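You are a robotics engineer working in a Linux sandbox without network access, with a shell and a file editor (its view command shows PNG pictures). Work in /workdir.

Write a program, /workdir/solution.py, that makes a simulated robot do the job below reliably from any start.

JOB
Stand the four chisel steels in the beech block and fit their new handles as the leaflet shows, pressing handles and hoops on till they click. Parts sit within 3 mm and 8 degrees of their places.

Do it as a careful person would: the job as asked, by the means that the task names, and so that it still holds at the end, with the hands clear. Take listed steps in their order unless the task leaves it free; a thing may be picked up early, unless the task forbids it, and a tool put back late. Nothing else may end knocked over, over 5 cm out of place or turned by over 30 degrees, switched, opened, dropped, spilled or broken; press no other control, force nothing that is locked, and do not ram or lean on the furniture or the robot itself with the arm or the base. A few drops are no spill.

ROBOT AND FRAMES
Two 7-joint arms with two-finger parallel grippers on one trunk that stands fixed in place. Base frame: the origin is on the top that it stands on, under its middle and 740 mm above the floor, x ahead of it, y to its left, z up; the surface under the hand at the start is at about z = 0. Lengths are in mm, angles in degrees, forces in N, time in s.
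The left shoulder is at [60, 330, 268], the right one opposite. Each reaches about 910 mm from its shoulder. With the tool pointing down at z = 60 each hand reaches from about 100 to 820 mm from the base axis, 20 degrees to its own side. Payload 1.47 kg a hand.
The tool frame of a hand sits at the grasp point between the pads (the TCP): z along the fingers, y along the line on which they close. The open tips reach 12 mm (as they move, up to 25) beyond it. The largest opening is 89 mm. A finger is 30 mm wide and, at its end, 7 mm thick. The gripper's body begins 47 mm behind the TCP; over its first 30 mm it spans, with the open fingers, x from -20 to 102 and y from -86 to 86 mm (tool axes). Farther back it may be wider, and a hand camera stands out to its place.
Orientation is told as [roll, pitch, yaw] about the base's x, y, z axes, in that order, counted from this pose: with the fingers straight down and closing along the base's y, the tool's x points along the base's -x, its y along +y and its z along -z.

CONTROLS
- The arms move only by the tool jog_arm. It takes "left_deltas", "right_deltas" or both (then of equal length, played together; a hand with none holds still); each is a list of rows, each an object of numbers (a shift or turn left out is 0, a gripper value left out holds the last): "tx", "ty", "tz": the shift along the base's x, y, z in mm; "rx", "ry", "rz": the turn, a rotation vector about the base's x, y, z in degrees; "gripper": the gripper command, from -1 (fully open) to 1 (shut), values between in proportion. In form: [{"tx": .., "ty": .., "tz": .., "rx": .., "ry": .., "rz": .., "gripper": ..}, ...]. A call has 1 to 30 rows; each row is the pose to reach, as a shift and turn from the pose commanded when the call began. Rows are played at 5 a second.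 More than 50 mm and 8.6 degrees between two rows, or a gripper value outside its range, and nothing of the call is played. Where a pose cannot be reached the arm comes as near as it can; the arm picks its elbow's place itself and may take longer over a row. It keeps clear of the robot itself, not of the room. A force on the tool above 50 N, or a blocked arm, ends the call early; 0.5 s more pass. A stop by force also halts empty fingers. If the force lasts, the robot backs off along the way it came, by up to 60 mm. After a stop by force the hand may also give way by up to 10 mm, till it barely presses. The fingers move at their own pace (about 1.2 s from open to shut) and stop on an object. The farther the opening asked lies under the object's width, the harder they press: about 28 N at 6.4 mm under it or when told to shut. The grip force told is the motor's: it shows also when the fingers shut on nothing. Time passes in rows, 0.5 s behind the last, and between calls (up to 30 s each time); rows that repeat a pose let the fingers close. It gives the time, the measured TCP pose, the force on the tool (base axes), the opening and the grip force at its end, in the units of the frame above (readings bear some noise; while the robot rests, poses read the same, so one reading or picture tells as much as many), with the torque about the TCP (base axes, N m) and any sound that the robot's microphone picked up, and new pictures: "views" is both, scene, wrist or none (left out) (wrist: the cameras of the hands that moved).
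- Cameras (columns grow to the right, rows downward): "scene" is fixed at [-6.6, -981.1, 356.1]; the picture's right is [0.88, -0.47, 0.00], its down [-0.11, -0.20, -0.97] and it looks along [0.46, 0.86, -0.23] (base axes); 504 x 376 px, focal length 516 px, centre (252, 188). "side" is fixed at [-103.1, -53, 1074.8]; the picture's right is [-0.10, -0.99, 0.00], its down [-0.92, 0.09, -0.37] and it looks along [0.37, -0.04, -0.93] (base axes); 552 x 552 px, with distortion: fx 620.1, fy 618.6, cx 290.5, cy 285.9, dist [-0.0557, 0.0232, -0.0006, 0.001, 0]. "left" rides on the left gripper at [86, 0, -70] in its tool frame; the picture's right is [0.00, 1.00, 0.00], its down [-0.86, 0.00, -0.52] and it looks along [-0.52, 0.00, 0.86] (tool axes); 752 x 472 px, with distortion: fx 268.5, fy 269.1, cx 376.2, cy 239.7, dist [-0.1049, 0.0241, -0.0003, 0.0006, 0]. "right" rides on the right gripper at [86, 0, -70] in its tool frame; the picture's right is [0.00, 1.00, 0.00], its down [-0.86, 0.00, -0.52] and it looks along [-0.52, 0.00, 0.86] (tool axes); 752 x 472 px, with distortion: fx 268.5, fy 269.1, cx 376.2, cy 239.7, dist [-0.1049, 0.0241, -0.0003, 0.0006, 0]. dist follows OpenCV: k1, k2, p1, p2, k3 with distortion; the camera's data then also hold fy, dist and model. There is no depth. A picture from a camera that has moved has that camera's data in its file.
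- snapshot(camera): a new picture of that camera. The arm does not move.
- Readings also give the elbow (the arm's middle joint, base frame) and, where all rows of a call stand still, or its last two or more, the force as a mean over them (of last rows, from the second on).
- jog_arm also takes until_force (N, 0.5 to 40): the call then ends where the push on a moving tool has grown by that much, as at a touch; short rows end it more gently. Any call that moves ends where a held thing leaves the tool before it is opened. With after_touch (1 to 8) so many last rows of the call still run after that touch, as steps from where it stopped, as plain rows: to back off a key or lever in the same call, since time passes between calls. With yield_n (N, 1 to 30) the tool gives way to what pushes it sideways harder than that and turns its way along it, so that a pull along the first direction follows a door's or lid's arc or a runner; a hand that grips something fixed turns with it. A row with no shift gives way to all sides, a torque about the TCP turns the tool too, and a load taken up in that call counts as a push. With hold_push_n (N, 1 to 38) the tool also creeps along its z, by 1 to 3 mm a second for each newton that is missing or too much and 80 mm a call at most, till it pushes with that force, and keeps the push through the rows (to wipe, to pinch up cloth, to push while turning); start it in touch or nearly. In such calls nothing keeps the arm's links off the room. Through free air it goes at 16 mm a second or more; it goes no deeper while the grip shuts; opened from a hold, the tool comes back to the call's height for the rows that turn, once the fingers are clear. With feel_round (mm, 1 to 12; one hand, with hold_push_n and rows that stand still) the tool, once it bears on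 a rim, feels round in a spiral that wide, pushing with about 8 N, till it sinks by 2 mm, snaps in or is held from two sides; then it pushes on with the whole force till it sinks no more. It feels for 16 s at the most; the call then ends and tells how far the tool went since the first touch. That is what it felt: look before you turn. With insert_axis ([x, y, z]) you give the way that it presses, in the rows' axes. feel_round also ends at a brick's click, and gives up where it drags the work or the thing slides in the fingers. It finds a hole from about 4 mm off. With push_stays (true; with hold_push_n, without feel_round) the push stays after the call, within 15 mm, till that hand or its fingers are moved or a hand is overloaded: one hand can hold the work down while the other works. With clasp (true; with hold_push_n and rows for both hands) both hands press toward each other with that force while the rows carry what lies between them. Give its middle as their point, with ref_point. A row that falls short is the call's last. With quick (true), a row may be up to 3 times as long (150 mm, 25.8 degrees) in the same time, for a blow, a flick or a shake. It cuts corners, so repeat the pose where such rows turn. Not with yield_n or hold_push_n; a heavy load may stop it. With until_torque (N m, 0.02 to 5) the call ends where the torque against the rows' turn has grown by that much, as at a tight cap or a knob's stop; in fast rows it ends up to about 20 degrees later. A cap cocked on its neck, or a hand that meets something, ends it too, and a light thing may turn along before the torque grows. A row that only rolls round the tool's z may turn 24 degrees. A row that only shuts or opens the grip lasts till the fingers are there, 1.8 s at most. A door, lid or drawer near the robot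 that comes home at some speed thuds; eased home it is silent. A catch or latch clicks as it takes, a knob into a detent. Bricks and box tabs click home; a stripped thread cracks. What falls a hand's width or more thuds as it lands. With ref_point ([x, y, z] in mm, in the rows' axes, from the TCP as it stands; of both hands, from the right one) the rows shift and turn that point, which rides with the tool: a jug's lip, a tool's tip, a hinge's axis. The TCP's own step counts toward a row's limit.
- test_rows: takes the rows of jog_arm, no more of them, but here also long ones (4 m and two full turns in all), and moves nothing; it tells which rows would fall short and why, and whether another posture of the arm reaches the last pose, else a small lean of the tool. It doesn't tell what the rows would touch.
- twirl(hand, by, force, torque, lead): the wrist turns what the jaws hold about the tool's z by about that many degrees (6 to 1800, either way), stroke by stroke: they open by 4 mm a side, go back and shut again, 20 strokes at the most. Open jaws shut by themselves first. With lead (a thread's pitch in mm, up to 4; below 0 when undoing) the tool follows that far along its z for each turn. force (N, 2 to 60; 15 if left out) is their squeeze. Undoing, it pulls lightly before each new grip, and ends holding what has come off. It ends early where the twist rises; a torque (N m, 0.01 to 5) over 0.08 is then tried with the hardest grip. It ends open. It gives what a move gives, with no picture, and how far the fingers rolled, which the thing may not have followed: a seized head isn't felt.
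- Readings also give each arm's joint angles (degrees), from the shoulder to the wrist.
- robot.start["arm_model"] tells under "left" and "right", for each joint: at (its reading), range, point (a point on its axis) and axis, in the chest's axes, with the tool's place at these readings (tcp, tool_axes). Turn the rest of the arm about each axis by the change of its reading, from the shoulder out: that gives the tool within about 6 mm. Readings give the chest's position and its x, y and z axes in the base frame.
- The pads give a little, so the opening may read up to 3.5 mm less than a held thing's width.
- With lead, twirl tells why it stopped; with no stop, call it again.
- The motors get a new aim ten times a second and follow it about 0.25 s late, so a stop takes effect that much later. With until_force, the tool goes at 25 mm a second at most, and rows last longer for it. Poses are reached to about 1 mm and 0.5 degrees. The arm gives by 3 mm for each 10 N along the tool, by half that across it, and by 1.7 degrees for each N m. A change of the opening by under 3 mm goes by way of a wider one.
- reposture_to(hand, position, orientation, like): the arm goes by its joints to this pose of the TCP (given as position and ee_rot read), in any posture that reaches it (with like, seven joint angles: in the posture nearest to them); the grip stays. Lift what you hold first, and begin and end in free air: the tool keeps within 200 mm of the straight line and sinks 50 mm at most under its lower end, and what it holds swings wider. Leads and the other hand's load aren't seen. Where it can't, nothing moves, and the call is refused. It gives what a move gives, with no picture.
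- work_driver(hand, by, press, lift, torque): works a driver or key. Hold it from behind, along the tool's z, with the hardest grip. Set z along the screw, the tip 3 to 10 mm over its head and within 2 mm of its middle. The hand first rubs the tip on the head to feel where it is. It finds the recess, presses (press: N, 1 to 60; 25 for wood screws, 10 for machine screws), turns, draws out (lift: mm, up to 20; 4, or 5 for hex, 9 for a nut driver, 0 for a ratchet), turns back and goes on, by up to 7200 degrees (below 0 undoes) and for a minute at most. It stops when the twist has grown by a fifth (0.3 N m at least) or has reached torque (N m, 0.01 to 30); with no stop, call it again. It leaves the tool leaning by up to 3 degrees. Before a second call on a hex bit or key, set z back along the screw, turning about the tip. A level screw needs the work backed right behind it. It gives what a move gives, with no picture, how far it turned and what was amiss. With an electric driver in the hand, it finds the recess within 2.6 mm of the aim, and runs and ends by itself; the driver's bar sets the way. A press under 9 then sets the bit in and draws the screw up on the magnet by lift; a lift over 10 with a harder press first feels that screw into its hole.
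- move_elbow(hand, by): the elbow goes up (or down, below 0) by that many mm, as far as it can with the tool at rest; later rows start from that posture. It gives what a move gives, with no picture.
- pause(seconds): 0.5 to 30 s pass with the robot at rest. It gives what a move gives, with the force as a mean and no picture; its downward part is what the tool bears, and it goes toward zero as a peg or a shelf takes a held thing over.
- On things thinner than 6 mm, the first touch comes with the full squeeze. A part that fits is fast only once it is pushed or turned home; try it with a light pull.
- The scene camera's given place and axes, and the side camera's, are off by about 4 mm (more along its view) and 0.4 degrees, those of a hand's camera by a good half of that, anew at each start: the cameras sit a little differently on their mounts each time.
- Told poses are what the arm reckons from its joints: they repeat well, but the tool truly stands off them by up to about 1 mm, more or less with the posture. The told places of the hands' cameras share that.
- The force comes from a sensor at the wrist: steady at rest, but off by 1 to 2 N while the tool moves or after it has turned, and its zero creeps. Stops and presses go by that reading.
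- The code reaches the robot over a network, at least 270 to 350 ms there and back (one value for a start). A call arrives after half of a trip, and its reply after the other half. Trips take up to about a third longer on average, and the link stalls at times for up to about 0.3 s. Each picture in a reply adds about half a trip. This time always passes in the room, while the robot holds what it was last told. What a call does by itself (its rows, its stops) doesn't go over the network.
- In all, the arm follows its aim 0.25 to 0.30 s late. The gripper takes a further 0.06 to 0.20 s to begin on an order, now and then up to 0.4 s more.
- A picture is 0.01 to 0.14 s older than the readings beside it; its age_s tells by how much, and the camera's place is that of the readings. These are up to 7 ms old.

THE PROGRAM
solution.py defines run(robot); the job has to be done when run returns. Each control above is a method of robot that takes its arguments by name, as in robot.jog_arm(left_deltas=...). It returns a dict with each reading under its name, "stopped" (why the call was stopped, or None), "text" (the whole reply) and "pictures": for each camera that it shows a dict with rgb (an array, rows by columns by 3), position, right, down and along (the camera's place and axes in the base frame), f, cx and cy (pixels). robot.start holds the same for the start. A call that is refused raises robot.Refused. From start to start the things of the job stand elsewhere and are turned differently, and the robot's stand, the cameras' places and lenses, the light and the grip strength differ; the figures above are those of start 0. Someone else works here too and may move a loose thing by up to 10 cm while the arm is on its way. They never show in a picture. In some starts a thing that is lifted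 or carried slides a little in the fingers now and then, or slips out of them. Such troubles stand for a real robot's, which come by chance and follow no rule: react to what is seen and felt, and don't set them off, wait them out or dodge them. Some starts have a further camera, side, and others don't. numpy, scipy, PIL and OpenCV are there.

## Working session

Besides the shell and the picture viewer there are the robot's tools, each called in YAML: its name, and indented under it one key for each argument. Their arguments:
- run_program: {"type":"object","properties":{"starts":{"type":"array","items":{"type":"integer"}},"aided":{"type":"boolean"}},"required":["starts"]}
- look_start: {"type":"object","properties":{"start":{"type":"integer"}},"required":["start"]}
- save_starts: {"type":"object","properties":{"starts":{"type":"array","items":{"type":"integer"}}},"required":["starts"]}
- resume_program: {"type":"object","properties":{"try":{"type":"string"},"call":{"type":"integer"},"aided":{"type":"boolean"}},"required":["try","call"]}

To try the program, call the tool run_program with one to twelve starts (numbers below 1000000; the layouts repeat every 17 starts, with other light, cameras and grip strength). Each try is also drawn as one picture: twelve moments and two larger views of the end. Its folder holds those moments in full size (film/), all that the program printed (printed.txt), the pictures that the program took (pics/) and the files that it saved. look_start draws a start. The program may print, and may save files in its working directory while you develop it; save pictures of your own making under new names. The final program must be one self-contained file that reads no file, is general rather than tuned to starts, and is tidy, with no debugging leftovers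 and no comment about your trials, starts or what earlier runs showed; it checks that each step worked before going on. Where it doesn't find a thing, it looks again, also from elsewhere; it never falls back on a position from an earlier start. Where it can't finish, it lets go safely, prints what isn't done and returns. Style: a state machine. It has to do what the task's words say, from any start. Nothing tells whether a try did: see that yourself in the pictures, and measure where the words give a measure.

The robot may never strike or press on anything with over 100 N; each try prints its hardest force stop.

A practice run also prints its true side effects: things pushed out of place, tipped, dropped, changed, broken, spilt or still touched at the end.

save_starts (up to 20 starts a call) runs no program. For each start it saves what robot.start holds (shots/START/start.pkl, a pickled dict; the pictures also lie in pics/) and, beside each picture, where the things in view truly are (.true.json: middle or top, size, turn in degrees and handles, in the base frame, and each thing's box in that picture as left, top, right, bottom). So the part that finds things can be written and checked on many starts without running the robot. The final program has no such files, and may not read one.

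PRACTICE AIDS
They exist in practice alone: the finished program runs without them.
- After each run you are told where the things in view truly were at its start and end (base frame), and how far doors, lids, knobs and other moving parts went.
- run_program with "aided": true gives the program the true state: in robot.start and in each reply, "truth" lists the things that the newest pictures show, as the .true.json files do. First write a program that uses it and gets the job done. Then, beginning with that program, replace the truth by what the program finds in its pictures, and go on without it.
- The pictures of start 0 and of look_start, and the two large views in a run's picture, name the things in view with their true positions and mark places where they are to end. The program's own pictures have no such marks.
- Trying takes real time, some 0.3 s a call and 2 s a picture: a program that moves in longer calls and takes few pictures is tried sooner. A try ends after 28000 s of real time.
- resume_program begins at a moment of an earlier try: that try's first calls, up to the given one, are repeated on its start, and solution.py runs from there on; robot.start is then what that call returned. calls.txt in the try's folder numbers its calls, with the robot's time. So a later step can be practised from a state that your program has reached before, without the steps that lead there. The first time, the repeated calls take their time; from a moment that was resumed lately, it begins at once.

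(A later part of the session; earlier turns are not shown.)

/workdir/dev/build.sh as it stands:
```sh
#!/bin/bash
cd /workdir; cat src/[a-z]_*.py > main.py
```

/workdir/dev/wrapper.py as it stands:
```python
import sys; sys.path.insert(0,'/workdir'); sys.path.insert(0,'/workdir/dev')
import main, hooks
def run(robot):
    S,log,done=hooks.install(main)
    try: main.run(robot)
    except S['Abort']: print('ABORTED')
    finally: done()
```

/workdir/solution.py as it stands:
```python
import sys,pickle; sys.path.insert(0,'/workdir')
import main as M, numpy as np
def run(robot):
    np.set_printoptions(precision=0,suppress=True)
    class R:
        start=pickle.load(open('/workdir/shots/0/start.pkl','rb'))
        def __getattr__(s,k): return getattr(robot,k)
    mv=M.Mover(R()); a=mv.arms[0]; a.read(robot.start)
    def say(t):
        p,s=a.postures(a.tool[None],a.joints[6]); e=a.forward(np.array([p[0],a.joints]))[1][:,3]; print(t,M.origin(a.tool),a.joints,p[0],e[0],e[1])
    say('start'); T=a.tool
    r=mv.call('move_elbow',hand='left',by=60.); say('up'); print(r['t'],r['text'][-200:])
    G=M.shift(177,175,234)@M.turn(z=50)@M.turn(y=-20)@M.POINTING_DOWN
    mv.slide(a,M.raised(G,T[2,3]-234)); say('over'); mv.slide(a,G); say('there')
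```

```bash
cd /workdir; cp dev/wrapper.py solution.py; grep -B7 -A12 'did not get hold' runs/029_start88/log.txt | cut -c1-150; echo; grep -B8 -A4 'hoop stopped' runs/029_start101/log.txt | cut -c1-150;  echo; grep -B5 -A4 'handle has left' runs/029_start88/log.txt | cut -c1-150
```

```text
   #109 jog_arm 3 STOP row 23:  [334.8 -39.1 167.6] F [ 0.1 -0.3  0.2] w 6.7
    check 0.58 [-0.1 -0.5 29.9] axis [ 0.  -0.2] [334.6 -39.8  99.2] TRUE[0.4 0.8 0.8] t0 y-89
#111 t262 locate 30 mm steel [248.1  95.4  20.8] -> slot 3
    fit 30 mm steel 1 0.62 [247.4  95.5  19.7] d [-0.7  0.2 -1.1] lean 89 TRUE[1.6 0.5 0.3] t89 y-148
    fit 30 mm steel 2 0.63 [247.6  95.6  20. ] d [0.2 0.1 0.2] lean 89 TRUE[1.4 0.4 0. ] t89 y-148
    plan 30 mm steel left 16.2 PARK [440.7 119.1  13. ] -18 -3 w 30 46 z 44.4
   #121 jog_arm 4 STOP row 16:  [236.6  97.   42.9] F [-0.5  0.5  1.8] w 45.5
!! take: the fingers did not get hold of the 30 mm steel
#123 t288 recover
#125 t292 search_nearby
    is_in_place 0.87 [ 0.3 -0.3 -0.3] [ 0.  0. -0.]
    is_in_place 0.78 [ 0.5 -0.3 -0.1] [-0.  0.  0.]
    found han(293,-238,0)0.76 han(472,-370,0)0.76 han(218,-109,0)0.74 han(443,-260,0)0.67 fer(490,108,0)0.79 fer(426,364,0)0.77 fer(216,328,0)0.70 fer
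#134 t317 locate 30 mm steel [247.6  95.6  20. ] -> slot 3
    fit 30 mm steel 1 0.43 [250.5  96.4  19.8] d [ 2.8  0.8 -0.1] lean 87 TRUE[1.5 0.6 0.2] t89 y-153
    fit 30 mm steel 2 0.61 [250.8  96.7  20.3] d [0.3 0.4 0.5] lean 89 TRUE[ 1.2  0.3 -0.3] t89 y-153
    plan 30 mm steel left 17.0 PARK [440.7 119.1  13. ] -17 -3 w 6.6 22.6 z 42.7
   #144 jog_arm 4  [216.2 147.1  42.1] F [ 0.1 -0.1 -0.1] w 23.3
    held 0.67 [-0.4  0.   1.3] [-0.  -0.8 -6.3] TRUE[0.7 1.1 0.1] t86 y15 my y-218
   #151 jog_arm 3 STOP row 18:  [474.8  -7.   44.1] F [-0.4  0.2  0.4] w 6.7

    plan hoop left 5.1 fit -30 -30 w 27.6 43.6 z 44.2
    fit hoop 1 0.72 [220.8 402.1  18.5] d [0.8 0.2 0. ] lean 0 TRUE[-1.8 -0.1 -0.5] t0
   #482 jog_arm 4  [222.8 403.5  43.8] F [ 0.  -0.2  0.2] w 43.6
    held 0.81 [ 2.9 -0.7  0. ] [-0.3  0.3 -0. ] TRUE[ 0.8 -0.8 -1. ] t1
    sight_chisel 0.61 [  2.4   0.3 129.3] axis [1.1 0.1] [288.  -64.5 198.7] TRUE[ 1.  -1.5  0.3] t2
    held 0.78 [ 1.8 -0.6  0.7] [-0.4 -0.6 -0. ] TRUE[-0.4  0.1 -1.5] t1
    sight_chisel 0.65 [  2.1   0.  129.3] axis [0.9 0.1] [287.7 -64.8 198.8] TRUE[ 1.3 -1.2  0.2] t2
   #490 jog_arm 3 STOP row 5:  [291.3 -66.4 288.7] F [-0.1  0.   0.2] w 27.6
!! the hoop stopped 16 mm short of its seat
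    held 0.68 [4.3 0.2 0.2] [-0.6  7.9 -0. ] TRUE[ 0.6 -1.  -0.6] t9
    sight_chisel 0.60 [  3.    1.  129.3] axis [1.5 0.4] [288.6 -63.8 198.7] TRUE[ 0.4 -2.2  0.3] t2
    held 0.65 [ 0.5  0.2 -0.2] [-0.3  0.1  0. ] TRUE[ 1.2 -1.6 -1.3] t2
    sight_chisel 0.60 [  2.8   1.4 129.3] axis [1.6 0.6] [288.4 -63.4 198.7] TRUE[ 0.6 -2.6  0.3] t2

#291 t666 locate handle [ 443.3 -260.9   68.6] -> slot 0
    fit handle 1 0.68 [ 443.2 -261.4   67.9] d [-0.1 -0.5 -0.7] lean 0 TRUE[-0.2  0.4  1.1] t0
    plan handle right 0.0 fit +0 +0 w 31.6 47.6 z 86.6
    fit handle 1 0.62 [ 443.7 -261.4   67.9] d [ 0.5 -0.1  0. ] lean 0 TRUE[-0.7  0.4  1.1] t0
   #301 jog_arm 4  [ 443.2 -263.9   86.4] F [0.1 0.3 0. ] w 47.4
!! align: the handle has left the fingers
#306 t701 recover
!! a handle is not where it was
#308 t705 search_nearby
    is_in_place 0.85 [-1.8 -0.5 -0. ] [-0.  -0.  -0.1]
```

```bash
cd /workdir && bash dev/build.sh && wc -l main.py && cp main.py solution.py && python3 -c "import solution; print('ok')" && head -60 solution.py
```

```text
2242 main.py
ok
"""Stand four chisel steels in the beech block and fit their ferrules, handles and hoops.

Things are found by matching edge models to the pictures of the two wrist cameras.
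Grasps and paths are planned over a height map of the bench, and a state machine
(class Job) moves one part at a time.  Lengths are in mm, angles in degrees.
"""
import collections
import contextlib
import functools
import itertools

import cv2
import numpy as np
from scipy.spatial.transform import Rotation

# ---------------------------------------------------------------- poses

UP = np.array([0.0, 0.0, 1.0])
POINTING_DOWN = np.diag([-1.0, 1.0, -1.0, 1.0])


def shift(x=0.0, y=0.0, z=0.0):
    """Translations as 4x4 poses; the arguments may be arrays."""
    offset = np.stack(np.broadcast_arrays(x, y, z), -1)
    poses = np.tile(np.eye(4), offset.shape[:-1] + (1, 1))
    poses[..., :3, 3] = offset
    return poses


def turn(x=0.0, y=0.0, z=0.0):
    """Turns by a rotation vector as 4x4 poses; the arguments may be arrays."""
    vector = np.stack(np.broadcast_arrays(x, y, z), -1)
    poses = np.tile(np.eye(4), vector.shape[:-1] + (1, 1))
    matrices = Rotation.from_rotvec(vector.reshape(-1, 3), degrees=True).as_matrix()
    poses[..., :3, :3] = matrices.reshape(vector.shape[:-1] + (3, 3))
    return poses


def raised(poses, height):
    return shift(z=height) @ poses


def rotation_vector(poses):
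    matrices = poses[..., :3, :3]
    vectors = Rotation.from_matrix(matrices.reshape(-1, 3, 3)).as_rotvec(degrees=True)
    return vectors.reshape(matrices.shape[:-1])


def inverse(poses):
    return np.linalg.inv(poses)


def rotated(poses, vectors):
    return vectors @ np.swapaxes(poses[..., :3, :3], -1, -2)


def placed(poses, points):
    return rotated(poses, points) + poses[..., None, :3, 3]
```

run_program:
  starts: [119,120,121,122,123,124,125,126,127,128,129,130]

```text
start 119: the program ran to its end; ended at 1079 s after 468 calls; force stops 0; side effects: none; picture: runs/032_start119/film.png
truly, at the start (base frame, mm): narrow chisel steel middle [469.0, 135.0, 88.0], turned -90.0 degrees; brass ferrule middle [468.0, 275.0, 20.0], turned -151.0 degrees; medium chisel steel middle [389.0, 215.0, 88.0], turned -90.0 degrees; brass ferrule middle [503.0, 96.0, 20.0], turned 45.0 degrees; wide chisel steel middle [469.0, 215.0, 88.0], turned -90.0 degrees; brass ferrule middle [233.0, -12.0, 20.0], turned -133.0 degrees; broadest chisel steel middle [483.0, 26.0, 19.0], turned -176.0 degrees; brass ferrule middle [166.0, 217.0, 8.0], turned -59.0 degrees; ash handle middle [351.0, -335.0, 69.0], turned -56.0 degrees; steel hoop middle [434.0, -87.0, 18.0], turned -14.0 degrees; boxwood handle middle [482.0, -314.0, 69.0], turned 111.0 degrees; steel hoop middle [523.0, -434.0, 14.0], turned -63.0 degrees; stained handle middle [158.0, -248.0, 15.0], turned -92.0 degrees; steel hoop middle [323.0, -442.0, 18.0], turned -139.0 degrees; walnut handle middle [259.0, -429.0, 69.0], turned 76.0 degrees; steel hoop middle [243.0, -140.0, 18.0], turned 48.0 degrees
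truly, at the end (base frame, mm): narrow chisel steel middle [334.0, 17.0, 100.0], turned -88.0 degrees; brass ferrule middle [335.0, -217.0, 148.0], turned 150.0 degrees; medium chisel steel middle [336.0, -61.0, 100.0], turned -90.0 degrees; brass ferrule middle [334.0, -139.0, 148.0], turned 15.0 degrees; wide chisel steel middle [334.0, -139.0, 100.0], turned -90.0 degrees; brass ferrule middle [334.0, 17.0, 148.0], turned -150.0 degrees; broadest chisel steel middle [335.0, -217.0, 100.0], turned -90.0 degrees; brass ferrule middle [336.0, -60.0, 148.0], turned -76.0 degrees; ash handle middle [334.0, 17.0, 200.0], turned -12.0 degrees; steel hoop middle [333.0, 17.0, 249.0], turned -1.0 degrees; boxwood handle middle [336.0, -61.0, 200.0], turned 156.0 degrees; steel hoop middle [334.0, -217.0, 249.0], turned 63.0 degrees; stained handle middle [334.0, -139.0, 200.0], turned 120.0 degrees; steel hoop middle [336.0, -61.0, 249.0], turned -65.0 degrees; walnut handle middle [334.0, -217.0, 200.0], turned 75.0 degrees; steel hoop middle [333.0, -139.0, 249.0], turned 64.0 degrees
All four chisels are fitted.

start 120: the program ran to its end; ended at 886 s after 392 calls; force stops 0; side effects: none; picture: runs/032_start120/film.png
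truly, at the start (base frame, mm): narrow chisel steel middle [419.0, 385.0, 88.0], turned -90.0 degrees; brass ferrule middle [314.0, 557.0, 8.0], turned -158.0 degrees; medium chisel steel middle [339.0, 465.0, 88.0], turned -90.0 degrees; brass ferrule middle [200.0, 133.0, 20.0], turned 142.0 degrees; wide chisel steel middle [419.0, 465.0, 88.0], turned -90.0 degrees; brass ferrule middle [379.0, 509.0, 20.0], turned -171.0 degrees; broadest chisel steel middle [458.0, 86.0, 19.0], turned -175.0 degrees; brass ferrule middle [397.0, 153.0, 20.0], turned 154.0 degrees; ash handle middle [123.0, -9.0, 57.0], turned 42.0 degrees; steel hoop middle [90.0, -209.0, 6.0], turned 66.0 degrees; boxwood handle middle [515.0, -101.0, 57.0], turned 74.0 degrees; steel hoop middle [410.0, 57.0, 18.0], turned 85.0 degrees; stained handle middle [459.0, -139.0, 69.0], turned -158.0 degrees; steel hoop middle [172.0, 219.0, 18.0], turned -173.0 degrees; walnut handle middle [382.0, -140.0, 69.0], turned 137.0 degrees; steel hoop middle [364.0, 84.0, 18.0], turned -26.0 degrees
truly, at the end (base frame, mm): narrow chisel steel middle [285.0, 267.0, 100.0], turned -85.0 degrees; medium chisel steel middle [285.0, 189.0, 100.0], turned -90.0 degrees; brass ferrule middle [285.0, 189.0, 148.0], turned 140.0 degrees; wide chisel steel middle [286.0, 111.0, 100.0], turned -90.0 degrees; brass ferrule middle [286.0, 111.0, 148.0], turned 114.0 degrees; broadest chisel steel middle [284.0, 33.0, 100.0], turned 90.0 degrees; brass ferrule middle [286.0, 267.0, 148.0], turned 169.0 degrees; ash handle middle [286.0, 267.0, 200.0], turned -2.0 degrees; steel hoop middle [286.0, 111.0, 249.0], turned 7.0 degrees; boxwood handle middle [286.0, 189.0, 200.0], turned 117.0 degrees; steel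 hoop middle [286.0, 189.0, 249.0], turned 83.0 degrees; stained handle middle [286.0, 111.0, 200.0], turned -113.0 degrees; steel hoop middle [284.0, 33.0, 249.0], turned 173.0 degrees; walnut handle middle [284.0, 33.0, 200.0], turned 167.0 degrees; steel hoop middle [286.0, 267.0, 249.0], turned -11.0 degrees; yellow polishing cloth middle [361.0, 697.0, 17.0], its own corners [[396.0, 672.0, 1.0], [436.0, 740.0, 2.0], [255.0, 758.0, 1.0], [359.0, 579.0, 1.0]], 32% lying open
All four chisels are fitted.

start 121: the program ran to its end; ended at 1058 s after 474 calls; force stops 0; side effects: none; picture: runs/032_start121/film.png
truly, at the start (base frame, mm): narrow chisel steel middle [469.0, 235.0, 88.0], turned -90.0 degrees; brass ferrule middle [423.0, 69.0, 20.0], turned -119.0 degrees; medium chisel steel middle [389.0, 315.0, 88.0], turned -90.0 degrees; brass ferrule middle [462.0, 177.0, 20.0], turned 162.0 degrees; wide chisel steel middle [469.0, 315.0, 88.0], turned -90.0 degrees; brass ferrule middle [562.0, 328.0, 8.0], turned -28.0 degrees; broadest chisel steel middle [506.0, 377.0, 17.0], turned -94.0 degrees; brass ferrule middle [231.0, 63.0, 20.0], turned 144.0 degrees; ash handle middle [458.0, -448.0, 15.0], turned 175.0 degrees; steel hoop middle [414.0, -127.0, 18.0], turned -16.0 degrees; boxwood handle middle [453.0, -257.0, 69.0], turned -126.0 degrees; steel hoop middle [247.0, -43.0, 18.0], turned 125.0 degrees; stained handle middle [565.0, -251.0, 57.0], turned 45.0 degrees; steel hoop middle [523.0, -326.0, 14.0], turned -21.0 degrees; walnut handle middle [375.0, -249.0, 69.0], turned -117.0 degrees; steel hoop middle [208.0, -340.0, 14.0], turned 30.0 degrees
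truly, at the end (base frame, mm): narrow chisel steel middle [334.0, 117.0, 100.0], turned -90.0 degrees; brass ferrule middle [334.0, 39.0, 148.0], turned -134.0 degrees; medium chisel steel middle [334.0, 39.0, 100.0], turned -90.0 degrees; brass ferrule middle [335.0, 116.0, 148.0], turned 148.0 degrees; wide chisel steel middle [336.0, -39.0, 100.0], turned -90.0 degrees; brass ferrule middle [336.0, -39.0, 148.0], turned -90.0 degrees; broadest chisel steel middle [335.0, -117.0, 100.0], turned -90.0 degrees; brass ferrule middle [334.0, -118.0, 148.0], turned 144.0 degrees; ash handle middle [334.0, 117.0, 200.0], turned 180.0 degrees; steel hoop middle [334.0, 39.0, 249.0], turned 15.0 degrees; boxwood handle middle [334.0, 39.0, 200.0], turned -97.0 degrees; steel hoop middle [334.0, 117.0, 249.0], turned 125.0 degrees; stained handle middle [336.0, -39.0, 200.0], turned 75.0 degrees; steel hoop middle [337.0, -39.0, 249.0], turned 89.0 degrees; walnut handle middle [334.0, -117.0, 200.0], turned -116.0 degrees; steel hoop middle [334.0, -117.0, 249.0], turned 22.0 degrees
a hoop is not where it was
All four chisels are fitted.

start 122: the program ran to its end; ended at 1124 s after 495 calls; force stops 0; side effects: none; picture: runs/032_start122/film.png
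truly, at the start (base frame, mm): narrow chisel steel middle [469.0, 235.0, 88.0], turned -90.0 degrees; brass ferrule middle [526.0, 243.0, 14.0], turned -76.0 degrees; medium chisel steel middle [389.0, 315.0, 88.0], turned -90.0 degrees; brass ferrule middle [217.0, 329.0, 20.0], turned 4.0 degrees; wide chisel steel middle [469.0, 315.0, 88.0], turned -90.0 degrees; brass ferrule middle [427.0, 365.0, 20.0], turned 178.0 degrees; broadest chisel steel middle [249.0, 96.0, 20.0], turned -148.0 degrees; brass ferrule middle [491.0, 109.0, 20.0], turned 115.0 degrees; ash handle middle [443.0, -261.0, 69.0], turned -43.0 degrees; steel hoop middle [251.0, -444.0, 6.0], turned 114.0 degrees; boxwood handle middle [218.0, -109.0, 69.0], turned -164.0 degrees; steel hoop middle [398.0, -429.0, 6.0], turned 4.0 degrees; stained handle middle [293.0, -238.0, 69.0], turned -29.0 degrees; steel hoop middle [461.0, -85.0, 18.0], turned 143.0 degrees; walnut handle middle [472.0, -371.0, 69.0], turned -118.0 degrees; steel hoop middle [463.0, -142.0, 18.0], turned 94.0 degrees
truly, at the end (base frame, mm): narrow chisel steel middle [334.0, 116.0, 100.0], turned -90.0 degrees; brass ferrule middle [334.0, -117.0, 148.0], turned -147.0 degrees; medium chisel steel middle [334.0, 39.0, 100.0], turned -90.0 degrees; brass ferrule middle [334.0, -40.0, 148.0], turned -42.0 degrees; wide chisel steel middle [334.0, -40.0, 100.0], turned -90.0 degrees; brass ferrule middle [334.0, 39.0, 148.0], turned 132.0 degrees; broadest chisel steel middle [334.0, -117.0, 100.0], turned -90.0 degrees; brass ferrule middle [334.0, 116.0, 148.0], turned 101.0 degrees; ash handle middle [334.0, 116.0, 200.0], turned 2.0 degrees; steel hoop middle [334.0, -40.0, 249.0], turned -172.0 degrees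; boxwood handle middle [334.0, 39.0, 200.0], turned -164.0 degrees; steel hoop middle [334.0, -117.0, 249.0], turned 91.0 degrees; stained handle middle [334.0, -40.0, 200.0], turned -13.0 degrees; steel hoop middle [334.0, 116.0, 249.0], turned 172.0 degrees; walnut handle middle [334.0, -117.0, 200.0], turned -72.0 degrees; steel hoop middle [334.0, 39.0, 249.0], turned 125.0 degrees
a hoop is not where it was
All four chisels are fitted.

start 123: the program ran to its end; ended at 980 s after 447 calls; force stops 0; side effects: none; picture: runs/032_start123/film.png
truly, at the start (base frame, mm): narrow chisel steel middle [469.0, 235.0, 88.0], turned -90.0 degrees; brass ferrule middle [388.0, 358.0, 20.0], turned 153.0 degrees; medium chisel steel middle [389.0, 315.0, 88.0], turned -90.0 degrees; brass ferrule middle [466.0, 17.0, 20.0], turned -176.0 degrees; wide chisel steel middle [469.0, 315.0, 88.0], turned -90.0 degrees; brass ferrule middle [340.0, 263.0, 20.0], turned -130.0 degrees; broadest chisel steel middle [423.0, 187.0, 19.0], turned 170.0 degrees; brass ferrule middle [235.0, 259.0, 20.0], turned 131.0 degrees; ash handle middle [220.0, -319.0, 69.0], turned -129.0 degrees; steel hoop middle [339.0, -198.0, 18.0], turned -80.0 degrees; boxwood handle middle [247.0, -133.0, 69.0], turned 15.0 degrees; steel hoop middle [437.0, -376.0, 18.0], turned -7.0 degrees; stained handle middle [232.0, -49.0, 69.0], turned -98.0 degrees; steel hoop middle [445.0, -251.0, 18.0], turned -56.0 degrees; walnut handle middle [462.0, -74.0, 69.0], turned 121.0 degrees; steel hoop middle [252.0, -397.0, 14.0], turned 73.0 degrees
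truly, at the end (base frame, mm): narrow chisel steel middle [334.0, 118.0, 100.0], turned -90.0 degrees; brass ferrule middle [335.0, -40.0, 148.0], turned 93.0 degrees; medium chisel steel middle [336.0, 39.0, 100.0], turned -90.0 degrees; brass ferrule middle [335.0, -118.0, 148.0], turned -160.0 degrees; wide chisel steel middle [335.0, -39.0, 100.0], turned -90.0 degrees; brass ferrule middle [336.0, 39.0, 148.0], turned -157.0 degrees; broadest chisel steel middle [335.0, -117.0, 100.0], turned 90.0 degrees; brass ferrule middle [335.0, 117.0, 148.0], turned 117.0 degrees; ash handle middle [334.0, 118.0, 200.0], turned -130.0 degrees; steel hoop middle [334.0, 118.0, 249.0], turned -41.0 degrees; boxwood handle middle [336.0, 39.0, 200.0], turned 0.0 degrees; steel hoop middle [334.0, -39.0, 249.0], turned 38.0 degrees; stained handle middle [334.0, -39.0, 200.0], turned -114.0 degrees; steel hoop middle [336.0, 39.0, 249.0], turned -10.0 degrees; walnut handle middle [334.0, -117.0, 200.0], turned 126.0 degrees; steel hoop middle [334.0, -117.0, 249.0], turned 32.0 degrees
All four chisels are fitted.

start 124: the program ran to its end; ended at 1019 s after 449 calls; force stops 0; side effects: none; picture: runs/032_start124/film.png
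truly, at the start (base frame, mm): narrow chisel steel middle [469.0, 135.0, 88.0], turned -90.0 degrees; brass ferrule middle [393.0, 281.0, 20.0], turned 178.0 degrees; medium chisel steel middle [389.0, 215.0, 88.0], turned -90.0 degrees; brass ferrule middle [271.0, 305.0, 12.0], turned -1.0 degrees; wide chisel steel middle [469.0, 215.0, 88.0], turned -90.0 degrees; brass ferrule middle [288.0, 92.0, 20.0], turned 154.0 degrees; broadest chisel steel middle [234.0, -37.0, 16.0], turned -51.0 degrees; brass ferrule middle [171.0, 44.0, 8.0], turned 8.0 degrees; ash handle middle [157.0, -128.0, 15.0], turned 79.0 degrees; steel hoop middle [249.0, -366.0, 18.0], turned 14.0 degrees; boxwood handle middle [424.0, -391.0, 69.0], turned -143.0 degrees; steel hoop middle [152.0, -225.0, 6.0], turned 19.0 degrees; stained handle middle [430.0, -182.0, 69.0], turned 146.0 degrees; steel hoop middle [470.0, -485.0, 18.0], turned -37.0 degrees; walnut handle middle [225.0, -481.0, 69.0], turned -178.0 degrees; steel hoop middle [181.0, -311.0, 6.0], turned 58.0 degrees
truly, at the end (base frame, mm): narrow chisel steel middle [336.0, 17.0, 100.0], turned -90.0 degrees; brass ferrule middle [335.0, -139.0, 148.0], turned 132.0 degrees; medium chisel steel middle [334.0, -61.0, 100.0], turned -90.0 degrees; brass ferrule middle [336.0, -217.0, 148.0], turned 136.0 degrees; wide chisel steel middle [335.0, -139.0, 100.0], turned -90.0 degrees; brass ferrule middle [336.0, 17.0, 148.0], turned 150.0 degrees; broadest chisel steel middle [336.0, -217.0, 100.0], turned -91.0 degrees; brass ferrule middle [335.0, -61.0, 148.0], turned 23.0 degrees; ash handle middle [336.0, 17.0, 200.0], turned -17.0 degrees; steel hoop middle [336.0, 17.0, 249.0], turned 72.0 degrees; boxwood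 handle middle [334.0, -61.0, 200.0], turned -83.0 degrees; steel hoop middle [334.0, -61.0, 249.0], turned 18.0 degrees; stained handle middle [335.0, -139.0, 200.0], turned 161.0 degrees; steel hoop middle [336.0, -217.0, 249.0], turned 7.0 degrees; walnut handle middle [336.0, -217.0, 200.0], turned -178.0 degrees; steel hoop middle [335.0, -139.0, 249.0], turned 87.0 degrees
align: slot 1 doesn't show as it should
All four chisels are fitted.

start 125: the program ran to its end; ended at 1449 s after 633 calls; force stops 0; side effects: none; picture: runs/032_start125/film.png
truly, at the start (base frame, mm): narrow chisel steel middle [469.0, 235.0, 88.0], turned -90.0 degrees; brass ferrule middle [263.0, 346.0, 20.0], turned 100.0 degrees; medium chisel steel middle [389.0, 315.0, 88.0], turned -90.0 degrees; brass ferrule middle [251.0, -27.0, 20.0], turned -47.0 degrees; wide chisel steel middle [469.0, 315.0, 88.0], turned -90.0 degrees; brass ferrule middle [242.0, 198.0, 20.0], turned -90.0 degrees; broadest chisel steel middle [217.0, 154.0, 15.0], turned -123.0 degrees; brass ferrule middle [422.0, 13.0, 20.0], turned -170.0 degrees; ash handle middle [534.0, -252.0, 57.0], turned -85.0 degrees; steel hoop middle [471.0, -340.0, 18.0], turned -104.0 degrees; boxwood handle middle [496.0, -133.0, 69.0], turned -96.0 degrees; steel hoop middle [182.0, -341.0, 6.0], turned -85.0 degrees; stained handle middle [171.0, -171.0, 57.0], turned 102.0 degrees; steel hoop middle [244.0, -96.0, 18.0], turned -145.0 degrees; walnut handle middle [433.0, -47.0, 69.0], turned 2.0 degrees; steel hoop middle [371.0, -220.0, 18.0], turned -156.0 degrees
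truly, at the end (base frame, mm): narrow chisel steel middle [334.0, 117.0, 100.0], turned -90.0 degrees; brass ferrule middle [334.0, 39.0, 148.0], turned 53.0 degrees; medium chisel steel middle [334.0, 39.0, 100.0], turned -90.0 degrees; brass ferrule middle [334.0, 117.0, 148.0], turned -48.0 degrees; wide chisel steel middle [335.0, -39.0, 100.0], turned -90.0 degrees; brass ferrule middle [334.0, -39.0, 148.0], turned -118.0 degrees; broadest chisel steel middle [334.0, -116.0, 100.0], turned 90.0 degrees; brass ferrule middle [334.0, -116.0, 148.0], turned 174.0 degrees; ash handle middle [334.0, 117.0, 200.0], turned 15.0 degrees; steel hoop middle [333.0, 39.0, 249.0], turned -45.0 degrees; boxwood handle middle [334.0, 39.0, 200.0], turned -66.0 degrees; steel hoop middle [333.0, -116.0, 249.0], turned 55.0 degrees; stained handle middle [334.0, -39.0, 200.0], turned 12.0 degrees; steel hoop middle [334.0, -39.0, 249.0], turned -145.0 degrees; walnut handle middle [334.0, -116.0, 200.0], turned -13.0 degrees; steel hoop middle [333.0, 117.0, 249.0], turned -111.0 degrees
take: the left arm was stopped: stopped in row 6 (left hand): the held thing left the tool; the commanded pose is now the measured one
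a 10 mm steel is not where it was
take: the left arm was stopped: stopped in row 6 (left hand): the held thing left the tool; the commanded pose is now the measured one
a 22 mm steel is not where it was
take: the left arm was stopped: stopped in row 6 (left hand): the held thing left the tool; the commanded pose is now the measured one
a 30 mm steel is not where it was
take: the left arm was stopped: stopped in row 6 (left hand): the held thing left the tool; the commanded pose is now the measured one
a ferrule is not where it was
carry: the right arm was stopped: stopped in row 15 (right hand): the held thing left the tool; the commanded pose is now the measured one
a handle is not where it was
approach: the right arm can't get there
a hoop is not where it was
All four chisels are fitted.

start 126: the program ran to its end; ended at 1045 s after 461 calls; force stops 0; side effects: none; picture: runs/032_start126/film.png
truly, at the start (base frame, mm): narrow chisel steel middle [469.0, 135.0, 88.0], turned -90.0 degrees; brass ferrule middle [171.0, 86.0, 8.0], turned 127.0 degrees; medium chisel steel middle [389.0, 215.0, 88.0], turned -90.0 degrees; brass ferrule middle [525.0, 162.0, 13.0], turned 63.0 degrees; wide chisel steel middle [469.0, 215.0, 88.0], turned -90.0 degrees; brass ferrule middle [546.0, 209.0, 8.0], turned 68.0 degrees; broadest chisel steel middle [502.0, 301.0, 10.0], turned -99.0 degrees; brass ferrule middle [156.0, 203.0, 8.0], turned -20.0 degrees; ash handle middle [447.0, -117.0, 69.0], turned 76.0 degrees; steel hoop middle [220.0, -146.0, 18.0], turned -157.0 degrees; boxwood handle middle [464.0, -238.0, 69.0], turned 20.0 degrees; steel hoop middle [414.0, -284.0, 18.0], turned 89.0 degrees; stained handle middle [466.0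, -59.0, 69.0], turned -174.0 degrees; steel hoop middle [208.0, -309.0, 14.0], turned 36.0 degrees; walnut handle middle [463.0, -183.0, 69.0], turned 71.0 degrees; steel hoop middle [244.0, -484.0, 18.0], turned -121.0 degrees
truly, at the end (base frame, mm): narrow chisel steel middle [334.0, 17.0, 100.0], turned -90.0 degrees; brass ferrule middle [334.0, -139.0, 148.0], turned 82.0 degrees; medium chisel steel middle [334.0, -61.0, 100.0], turned -90.0 degrees; brass ferrule middle [335.0, -217.0, 148.0], turned -129.0 degrees; wide chisel steel middle [334.0, -139.0, 100.0], turned -90.0 degrees; brass ferrule middle [334.0, 17.0, 148.0], turned 37.0 degrees; broadest chisel steel middle [335.0, -217.0, 100.0], turned -90.0 degrees; brass ferrule middle [334.0, -62.0, 148.0], turned -20.0 degrees; ash handle middle [333.0, 17.0, 200.0], turned 105.0 degrees; steel hoop middle [333.0, -139.0, 249.0], turned -142.0 degrees; boxwood handle middle [334.0, -61.0, 200.0], turned 51.0 degrees; steel hoop middle [332.0, 17.0, 249.0], turned 134.0 degrees; stained handle middle [333.0, -139.0, 200.0], turned -174.0 degrees; steel hoop middle [335.0, -217.0, 249.0], turned 43.0 degrees; walnut handle middle [335.0, -217.0, 200.0], turned 71.0 degrees; steel hoop middle [333.0, -61.0, 249.0], turned -30.0 degrees
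align: the 30 mm steel doesn't sit in the fingers as it should
a hoop is not where it was
All four chisels are fitted.

start 127: the program ran to its end; ended at 784 s after 330 calls; force stops 0; side effects: polish cloth was pushed out of place; picture: runs/032_start127/film.png
truly, at the start (base frame, mm): narrow chisel steel middle [419.0, 285.0, 88.0], turned -90.0 degrees; brass ferrule middle [201.0, 386.0, 20.0], turned -105.0 degrees; medium chisel steel middle [339.0, 365.0, 88.0], turned -90.0 degrees; brass ferrule middle [517.0, 371.0, 8.0], turned -27.0 degrees; wide chisel steel middle [419.0, 365.0, 88.0], turned -90.0 degrees; brass ferrule middle [340.0, 417.0, 20.0], turned 70.0 degrees; broadest chisel steel middle [404.0, 484.0, 12.0], turned 11.0 degrees; brass ferrule middle [420.0, 216.0, 20.0], turned 94.0 degrees; ash handle middle [139.0, 66.0, 57.0], turned 143.0 degrees; steel hoop middle [200.0, 8.0, 18.0], turned 154.0 degrees; boxwood handle middle [413.0, -89.0, 69.0], turned 180.0 degrees; steel hoop middle [84.0, -210.0, 6.0], turned 93.0 degrees; stained handle middle [370.0, -198.0, 69.0], turned -174.0 degrees; steel hoop middle [334.0, -144.0, 18.0], turned -40.0 degrees; walnut handle middle [452.0, -331.0, 69.0], turned -145.0 degrees; steel hoop middle [216.0, -348.0, 14.0], turned 32.0 degrees
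truly, at the end (base frame, mm): narrow chisel steel middle [286.0, 167.0, 100.0], turned -90.0 degrees; brass ferrule middle [288.0, 89.0, 148.0], turned 179.0 degrees; medium chisel steel middle [286.0, 89.0, 100.0], turned -90.0 degrees; brass ferrule middle [288.0, 11.0, 148.0], turned -86.0 degrees; wide chisel steel middle [286.0, 11.0, 100.0], turned -90.0 degrees; brass ferrule middle [288.0, 167.0, 148.0], turned 12.0 degrees; broadest chisel steel middle [284.0, -67.0, 100.0], turned -90.0 degrees; brass ferrule middle [420.0, 216.0, 20.0], turned 94.0 degrees; ash handle middle [139.0, 66.0, 57.0], turned 143.0 degrees; steel hoop middle [200.0, 8.0, 18.0], turned 154.0 degrees; boxwood handle middle [413.0, -89.0, 69.0], turned 180.0 degrees; steel hoop middle [84.0, -210.0, 6.0], turned 93.0 degrees; stained handle middle [370.0, -198.0, 69.0], turned -174.0 degrees; steel hoop middle [334.0, -144.0, 18.0], turned -40.0 degrees; walnut handle middle [452.0, -331.0, 69.0], turned -145.0 degrees; steel hoop middle [216.0, -348.0, 14.0], turned 33.0 degrees
take: the left arm was stopped: stopped in row 5 (left hand): the held thing left the tool; the commanded pose is now the measured one
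align: the 30 mm steel doesn't sit in the fingers as it should
the 30 mm steel stopped 41 mm short of its seat
a ferrule is not where it was
Not done: handle in slot 1, hoop in slot 1, handle in slot 2, hoop in slot 2, handle in slot 3, hoop in slot 3, ferrule in slot 4, handle in slot 4, hoop in slot 4

start 128: the program ran to its end; ended at 1152 s after 505 calls; force stops 0; side effects: none; picture: runs/032_start128/film.png
truly, at the start (base frame, mm): narrow chisel steel middle [469.0, 385.0, 88.0], turned -90.0 degrees; brass ferrule middle [201.0, 119.0, 8.0], turned -102.0 degrees; medium chisel steel middle [389.0, 465.0, 88.0], turned -90.0 degrees; brass ferrule middle [397.0, 536.0, 20.0], turned -118.0 degrees; wide chisel steel middle [469.0, 465.0, 88.0], turned -90.0 degrees; brass ferrule middle [163.0, 367.0, 8.0], turned 171.0 degrees; broadest chisel steel middle [434.0, 217.0, 21.0], turned 133.0 degrees; brass ferrule middle [533.0, 464.0, 8.0], turned -45.0 degrees; ash handle middle [326.0, -194.0, 69.0], turned 3.0 degrees; steel hoop middle [125.0, 211.0, 6.0], turned -14.0 degrees; boxwood handle middle [432.0, 136.0, 69.0], turned 58.0 degrees; steel hoop middle [436.0, -295.0, 6.0], turned 178.0 degrees; stained handle middle [329.0, -49.0, 69.0], turned 54.0 degrees; steel hoop middle [229.0, 68.0, 18.0], turned -89.0 degrees; walnut handle middle [174.0, 64.0, 57.0], turned 57.0 degrees; steel hoop middle [412.0, -143.0, 18.0], turned 38.0 degrees
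truly, at the end (base frame, mm): narrow chisel steel middle [334.0, 267.0, 100.0], turned -90.0 degrees; brass ferrule middle [334.0, 189.0, 148.0], turned -73.0 degrees; medium chisel steel middle [334.0, 189.0, 100.0], turned -90.0 degrees; brass ferrule middle [335.0, 111.0, 148.0], turned 174.0 degrees; wide chisel steel middle [336.0, 111.0, 100.0], turned -90.0 degrees; brass ferrule middle [335.0, 33.0, 148.0], turned 8.0 degrees; broadest chisel steel middle [336.0, 33.0, 100.0], turned -90.0 degrees; brass ferrule middle [335.0, 267.0, 148.0], turned -93.0 degrees; ash handle middle [334.0, 267.0, 200.0], turned 46.0 degrees; steel hoop middle [333.0, 189.0, 249.0], turned 15.0 degrees; boxwood handle middle [334.0, 189.0, 200.0], turned 56.0 degrees; steel hoop middle [336.0, 33.0, 249.0], turned -137.0 degrees; stained handle middle [336.0, 111.0, 200.0], turned 73.0 degrees; steel hoop middle [336.0, 111.0, 249.0], turned -74.0 degrees; walnut handle middle [336.0, 33.0, 200.0], turned 72.0 degrees; steel hoop middle [334.0, 267.0, 249.0], turned 79.0 degrees
take: the left arm fell short of its goal
try_again: the left arm fell short of its goal
try_again: the left arm fell short of its goal
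try_again: the left arm fell short of its goal
try_again: the left arm fell short of its goal
try_again: the left arm fell short of its goal
a ferrule is not where it was
approach: the left arm can't get there
All four chisels are fitted.

start 129: the program ran to its end; ended at 1009 s after 447 calls; force stops 0; side effects: none; picture: runs/032_start129/film.png
truly, at the start (base frame, mm): narrow chisel steel middle [471.0, 135.0, 88.0], turned -90.0 degrees; brass ferrule middle [283.0, 252.0, 20.0], turned -26.0 degrees; medium chisel steel middle [391.0, 215.0, 88.0], turned -90.0 degrees; brass ferrule middle [530.0, 298.0, 11.0], turned -53.0 degrees; wide chisel steel middle [471.0, 215.0, 88.0], turned -90.0 degrees; brass ferrule middle [344.0, 165.0, 20.0], turned 178.0 degrees; broadest chisel steel middle [457.0, 272.0, 19.0], turned 70.0 degrees; brass ferrule middle [227.0, -107.0, 20.0], turned 174.0 degrees; ash handle middle [461.0, -72.0, 69.0], turned -42.0 degrees; steel hoop middle [117.0, -199.0, 6.0], turned -2.0 degrees; boxwood handle middle [531.0, -418.0, 57.0], turned -19.0 degrees; steel hoop middle [336.0, -487.0, 18.0], turned 87.0 degrees; stained handle middle [385.0, -371.0, 69.0], turned -39.0 degrees; steel hoop middle [450.0, -471.0, 18.0], turned -66.0 degrees; walnut handle middle [486.0, -290.0, 69.0], turned -179.0 degrees; steel hoop middle [418.0, -179.0, 18.0], turned -126.0 degrees
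truly, at the end (base frame, mm): narrow chisel steel middle [334.0, 17.0, 100.0], turned -90.0 degrees; brass ferrule middle [337.0, -61.0, 148.0], turned -56.0 degrees; medium chisel steel middle [336.0, -61.0, 100.0], turned -90.0 degrees; brass ferrule middle [334.0, -217.0, 148.0], turned 32.0 degrees; wide chisel steel middle [335.0, -138.0, 100.0], turned -90.0 degrees; brass ferrule middle [334.0, 16.0, 148.0], turned 163.0 degrees; broadest chisel steel middle [334.0, -217.0, 100.0], turned -90.0 degrees; brass ferrule middle [334.0, -138.0, 148.0], turned -171.0 degrees; ash handle middle [334.0, 17.0, 200.0], turned -28.0 degrees; steel hoop middle [335.0, -138.0, 249.0], turned -31.0 degrees; boxwood handle middle [337.0, -61.0, 200.0], turned 42.0 degrees; steel hoop middle [333.0, -217.0, 249.0], turned 131.0 degrees; stained handle middle [335.0, -138.0, 200.0], turned 6.0 degrees; steel hoop middle [337.0, -61.0, 249.0], turned -6.0 degrees; walnut handle middle [333.0, -217.0, 200.0], turned -157.0 degrees; steel hoop middle [334.0, 17.0, 249.0], turned -96.0 degrees
the 16 mm steel stopped 41 mm short of its seat
All four chisels are fitted.

start 130: the program ran to its end; ended at 1112 s after 499 calls; force stops 0; side effects: none; picture: runs/032_start130/film.png
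truly, at the start (base frame, mm): narrow chisel steel middle [419.0, 235.0, 88.0], turned -90.0 degrees; brass ferrule middle [191.0, 9.0, 20.0], turned 144.0 degrees; medium chisel steel middle [339.0, 315.0, 88.0], turned -90.0 degrees; brass ferrule middle [124.0, 137.0, 8.0], turned 48.0 degrees; wide chisel steel middle [419.0, 315.0, 88.0], turned -90.0 degrees; brass ferrule middle [293.0, 333.0, 20.0], turned -56.0 degrees; broadest chisel steel middle [220.0, 314.0, 19.0], turned 49.0 degrees; brass ferrule middle [405.0, 13.0, 20.0], turned -100.0 degrees; ash handle middle [133.0, 12.0, 57.0], turned -115.0 degrees; steel hoop middle [271.0, -384.0, 18.0], turned -6.0 degrees; boxwood handle middle [393.0, -143.0, 69.0], turned -118.0 degrees; steel hoop middle [202.0, -343.0, 18.0], turned 97.0 degrees; stained handle middle [393.0, -34.0, 69.0], turned -23.0 degrees; steel hoop middle [173.0, -122.0, 18.0], turned -38.0 degrees; walnut handle middle [514.0, -297.0, 57.0], turned -109.0 degrees; steel hoop middle [420.0, -433.0, 6.0], turned -30.0 degrees
truly, at the end (base frame, mm): narrow chisel steel middle [284.0, 117.0, 100.0], turned -90.0 degrees; brass ferrule middle [284.0, 39.0, 148.0], turned 159.0 degrees; medium chisel steel middle [284.0, 39.0, 100.0], turned -90.0 degrees; brass ferrule middle [285.0, -39.0, 148.0], turned 10.0 degrees; wide chisel steel middle [286.0, -39.0, 100.0], turned -90.0 degrees; brass ferrule middle [283.0, 117.0, 148.0], turned -101.0 degrees; broadest chisel steel middle [286.0, -117.0, 100.0], turned -90.0 degrees; brass ferrule middle [285.0, -117.0, 148.0], turned -115.0 degrees; ash handle middle [283.0, 117.0, 200.0], turned -85.0 degrees; steel hoop middle [283.0, 39.0, 249.0], turned 69.0 degrees;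 boxwood handle middle [284.0, 39.0, 200.0], turned -88.0 degrees; steel hoop middle [286.0, -117.0, 249.0], turned 141.0 degrees; stained handle middle [286.0, -39.0, 200.0], turned -8.0 degrees; steel hoop middle [283.0, 117.0, 249.0], turned -7.0 degrees; walnut handle middle [286.0, -117.0, 200.0], turned -64.0 degrees; steel hoop middle [286.0, -39.0, 249.0], turned 45.0 degrees
align: the 30 mm steel doesn't sit in the fingers as it should
take: the fingers did not get hold of the ferrule
take: the fingers did not get hold of the ferrule
All four chisels are fitted.
```

View /workdir/runs/032_start127/film.png

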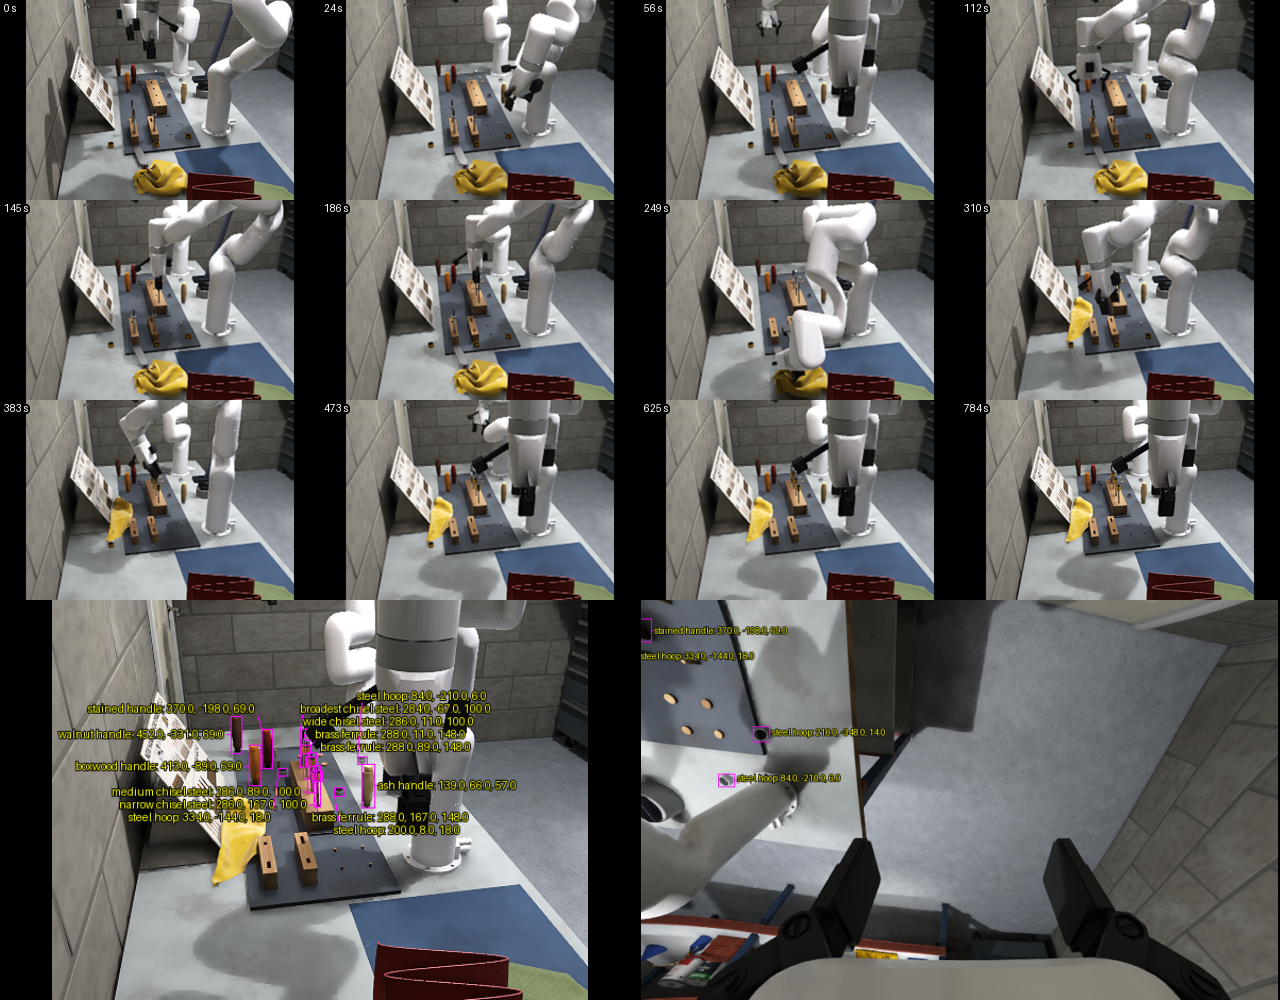

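```bash
cd /workdir; ls runs/032_start127 | head; ls runs/032_start127/pics | wc -l; cat runs/032_start127/printed.txt; head -5 runs/032_start127/calls.txt | cut -c1-200; wc -l src/*.py
```

```text
calls.txt
film
film.png
pics
printed.txt
solution.py
230
take: the left arm was stopped: stopped in row 5 (left hand): the held thing left the tool; the commanded pose is now the measured one
align: the 30 mm steel doesn't sit in the fingers as it should
the 30 mm steel stopped 41 mm short of its seat
a ferrule is not where it was
Not done: handle in slot 1, hoop in slot 1, handle in slot 2, hoop in slot 2, handle in slot 3, hoop in slot 3, ferrule in slot 4, handle in slot 4, hoop in slot 4
1 5.8 s jog_arm
2 7.3 s reposture_to
3 7.7 s test_rows
4 10.2 s jog_arm
5 10.8 s test_rows
   103 src/a_head.py
   135 src/b_shapes.py
   161 src/c_dims.py
   276 src/d_view.py
   160 src/e_arm.py
   498 src/f_bench.py
   159 src/g_mover.py
   299 src/h_plan.py
   451 src/i_job.py
  2242 total
```

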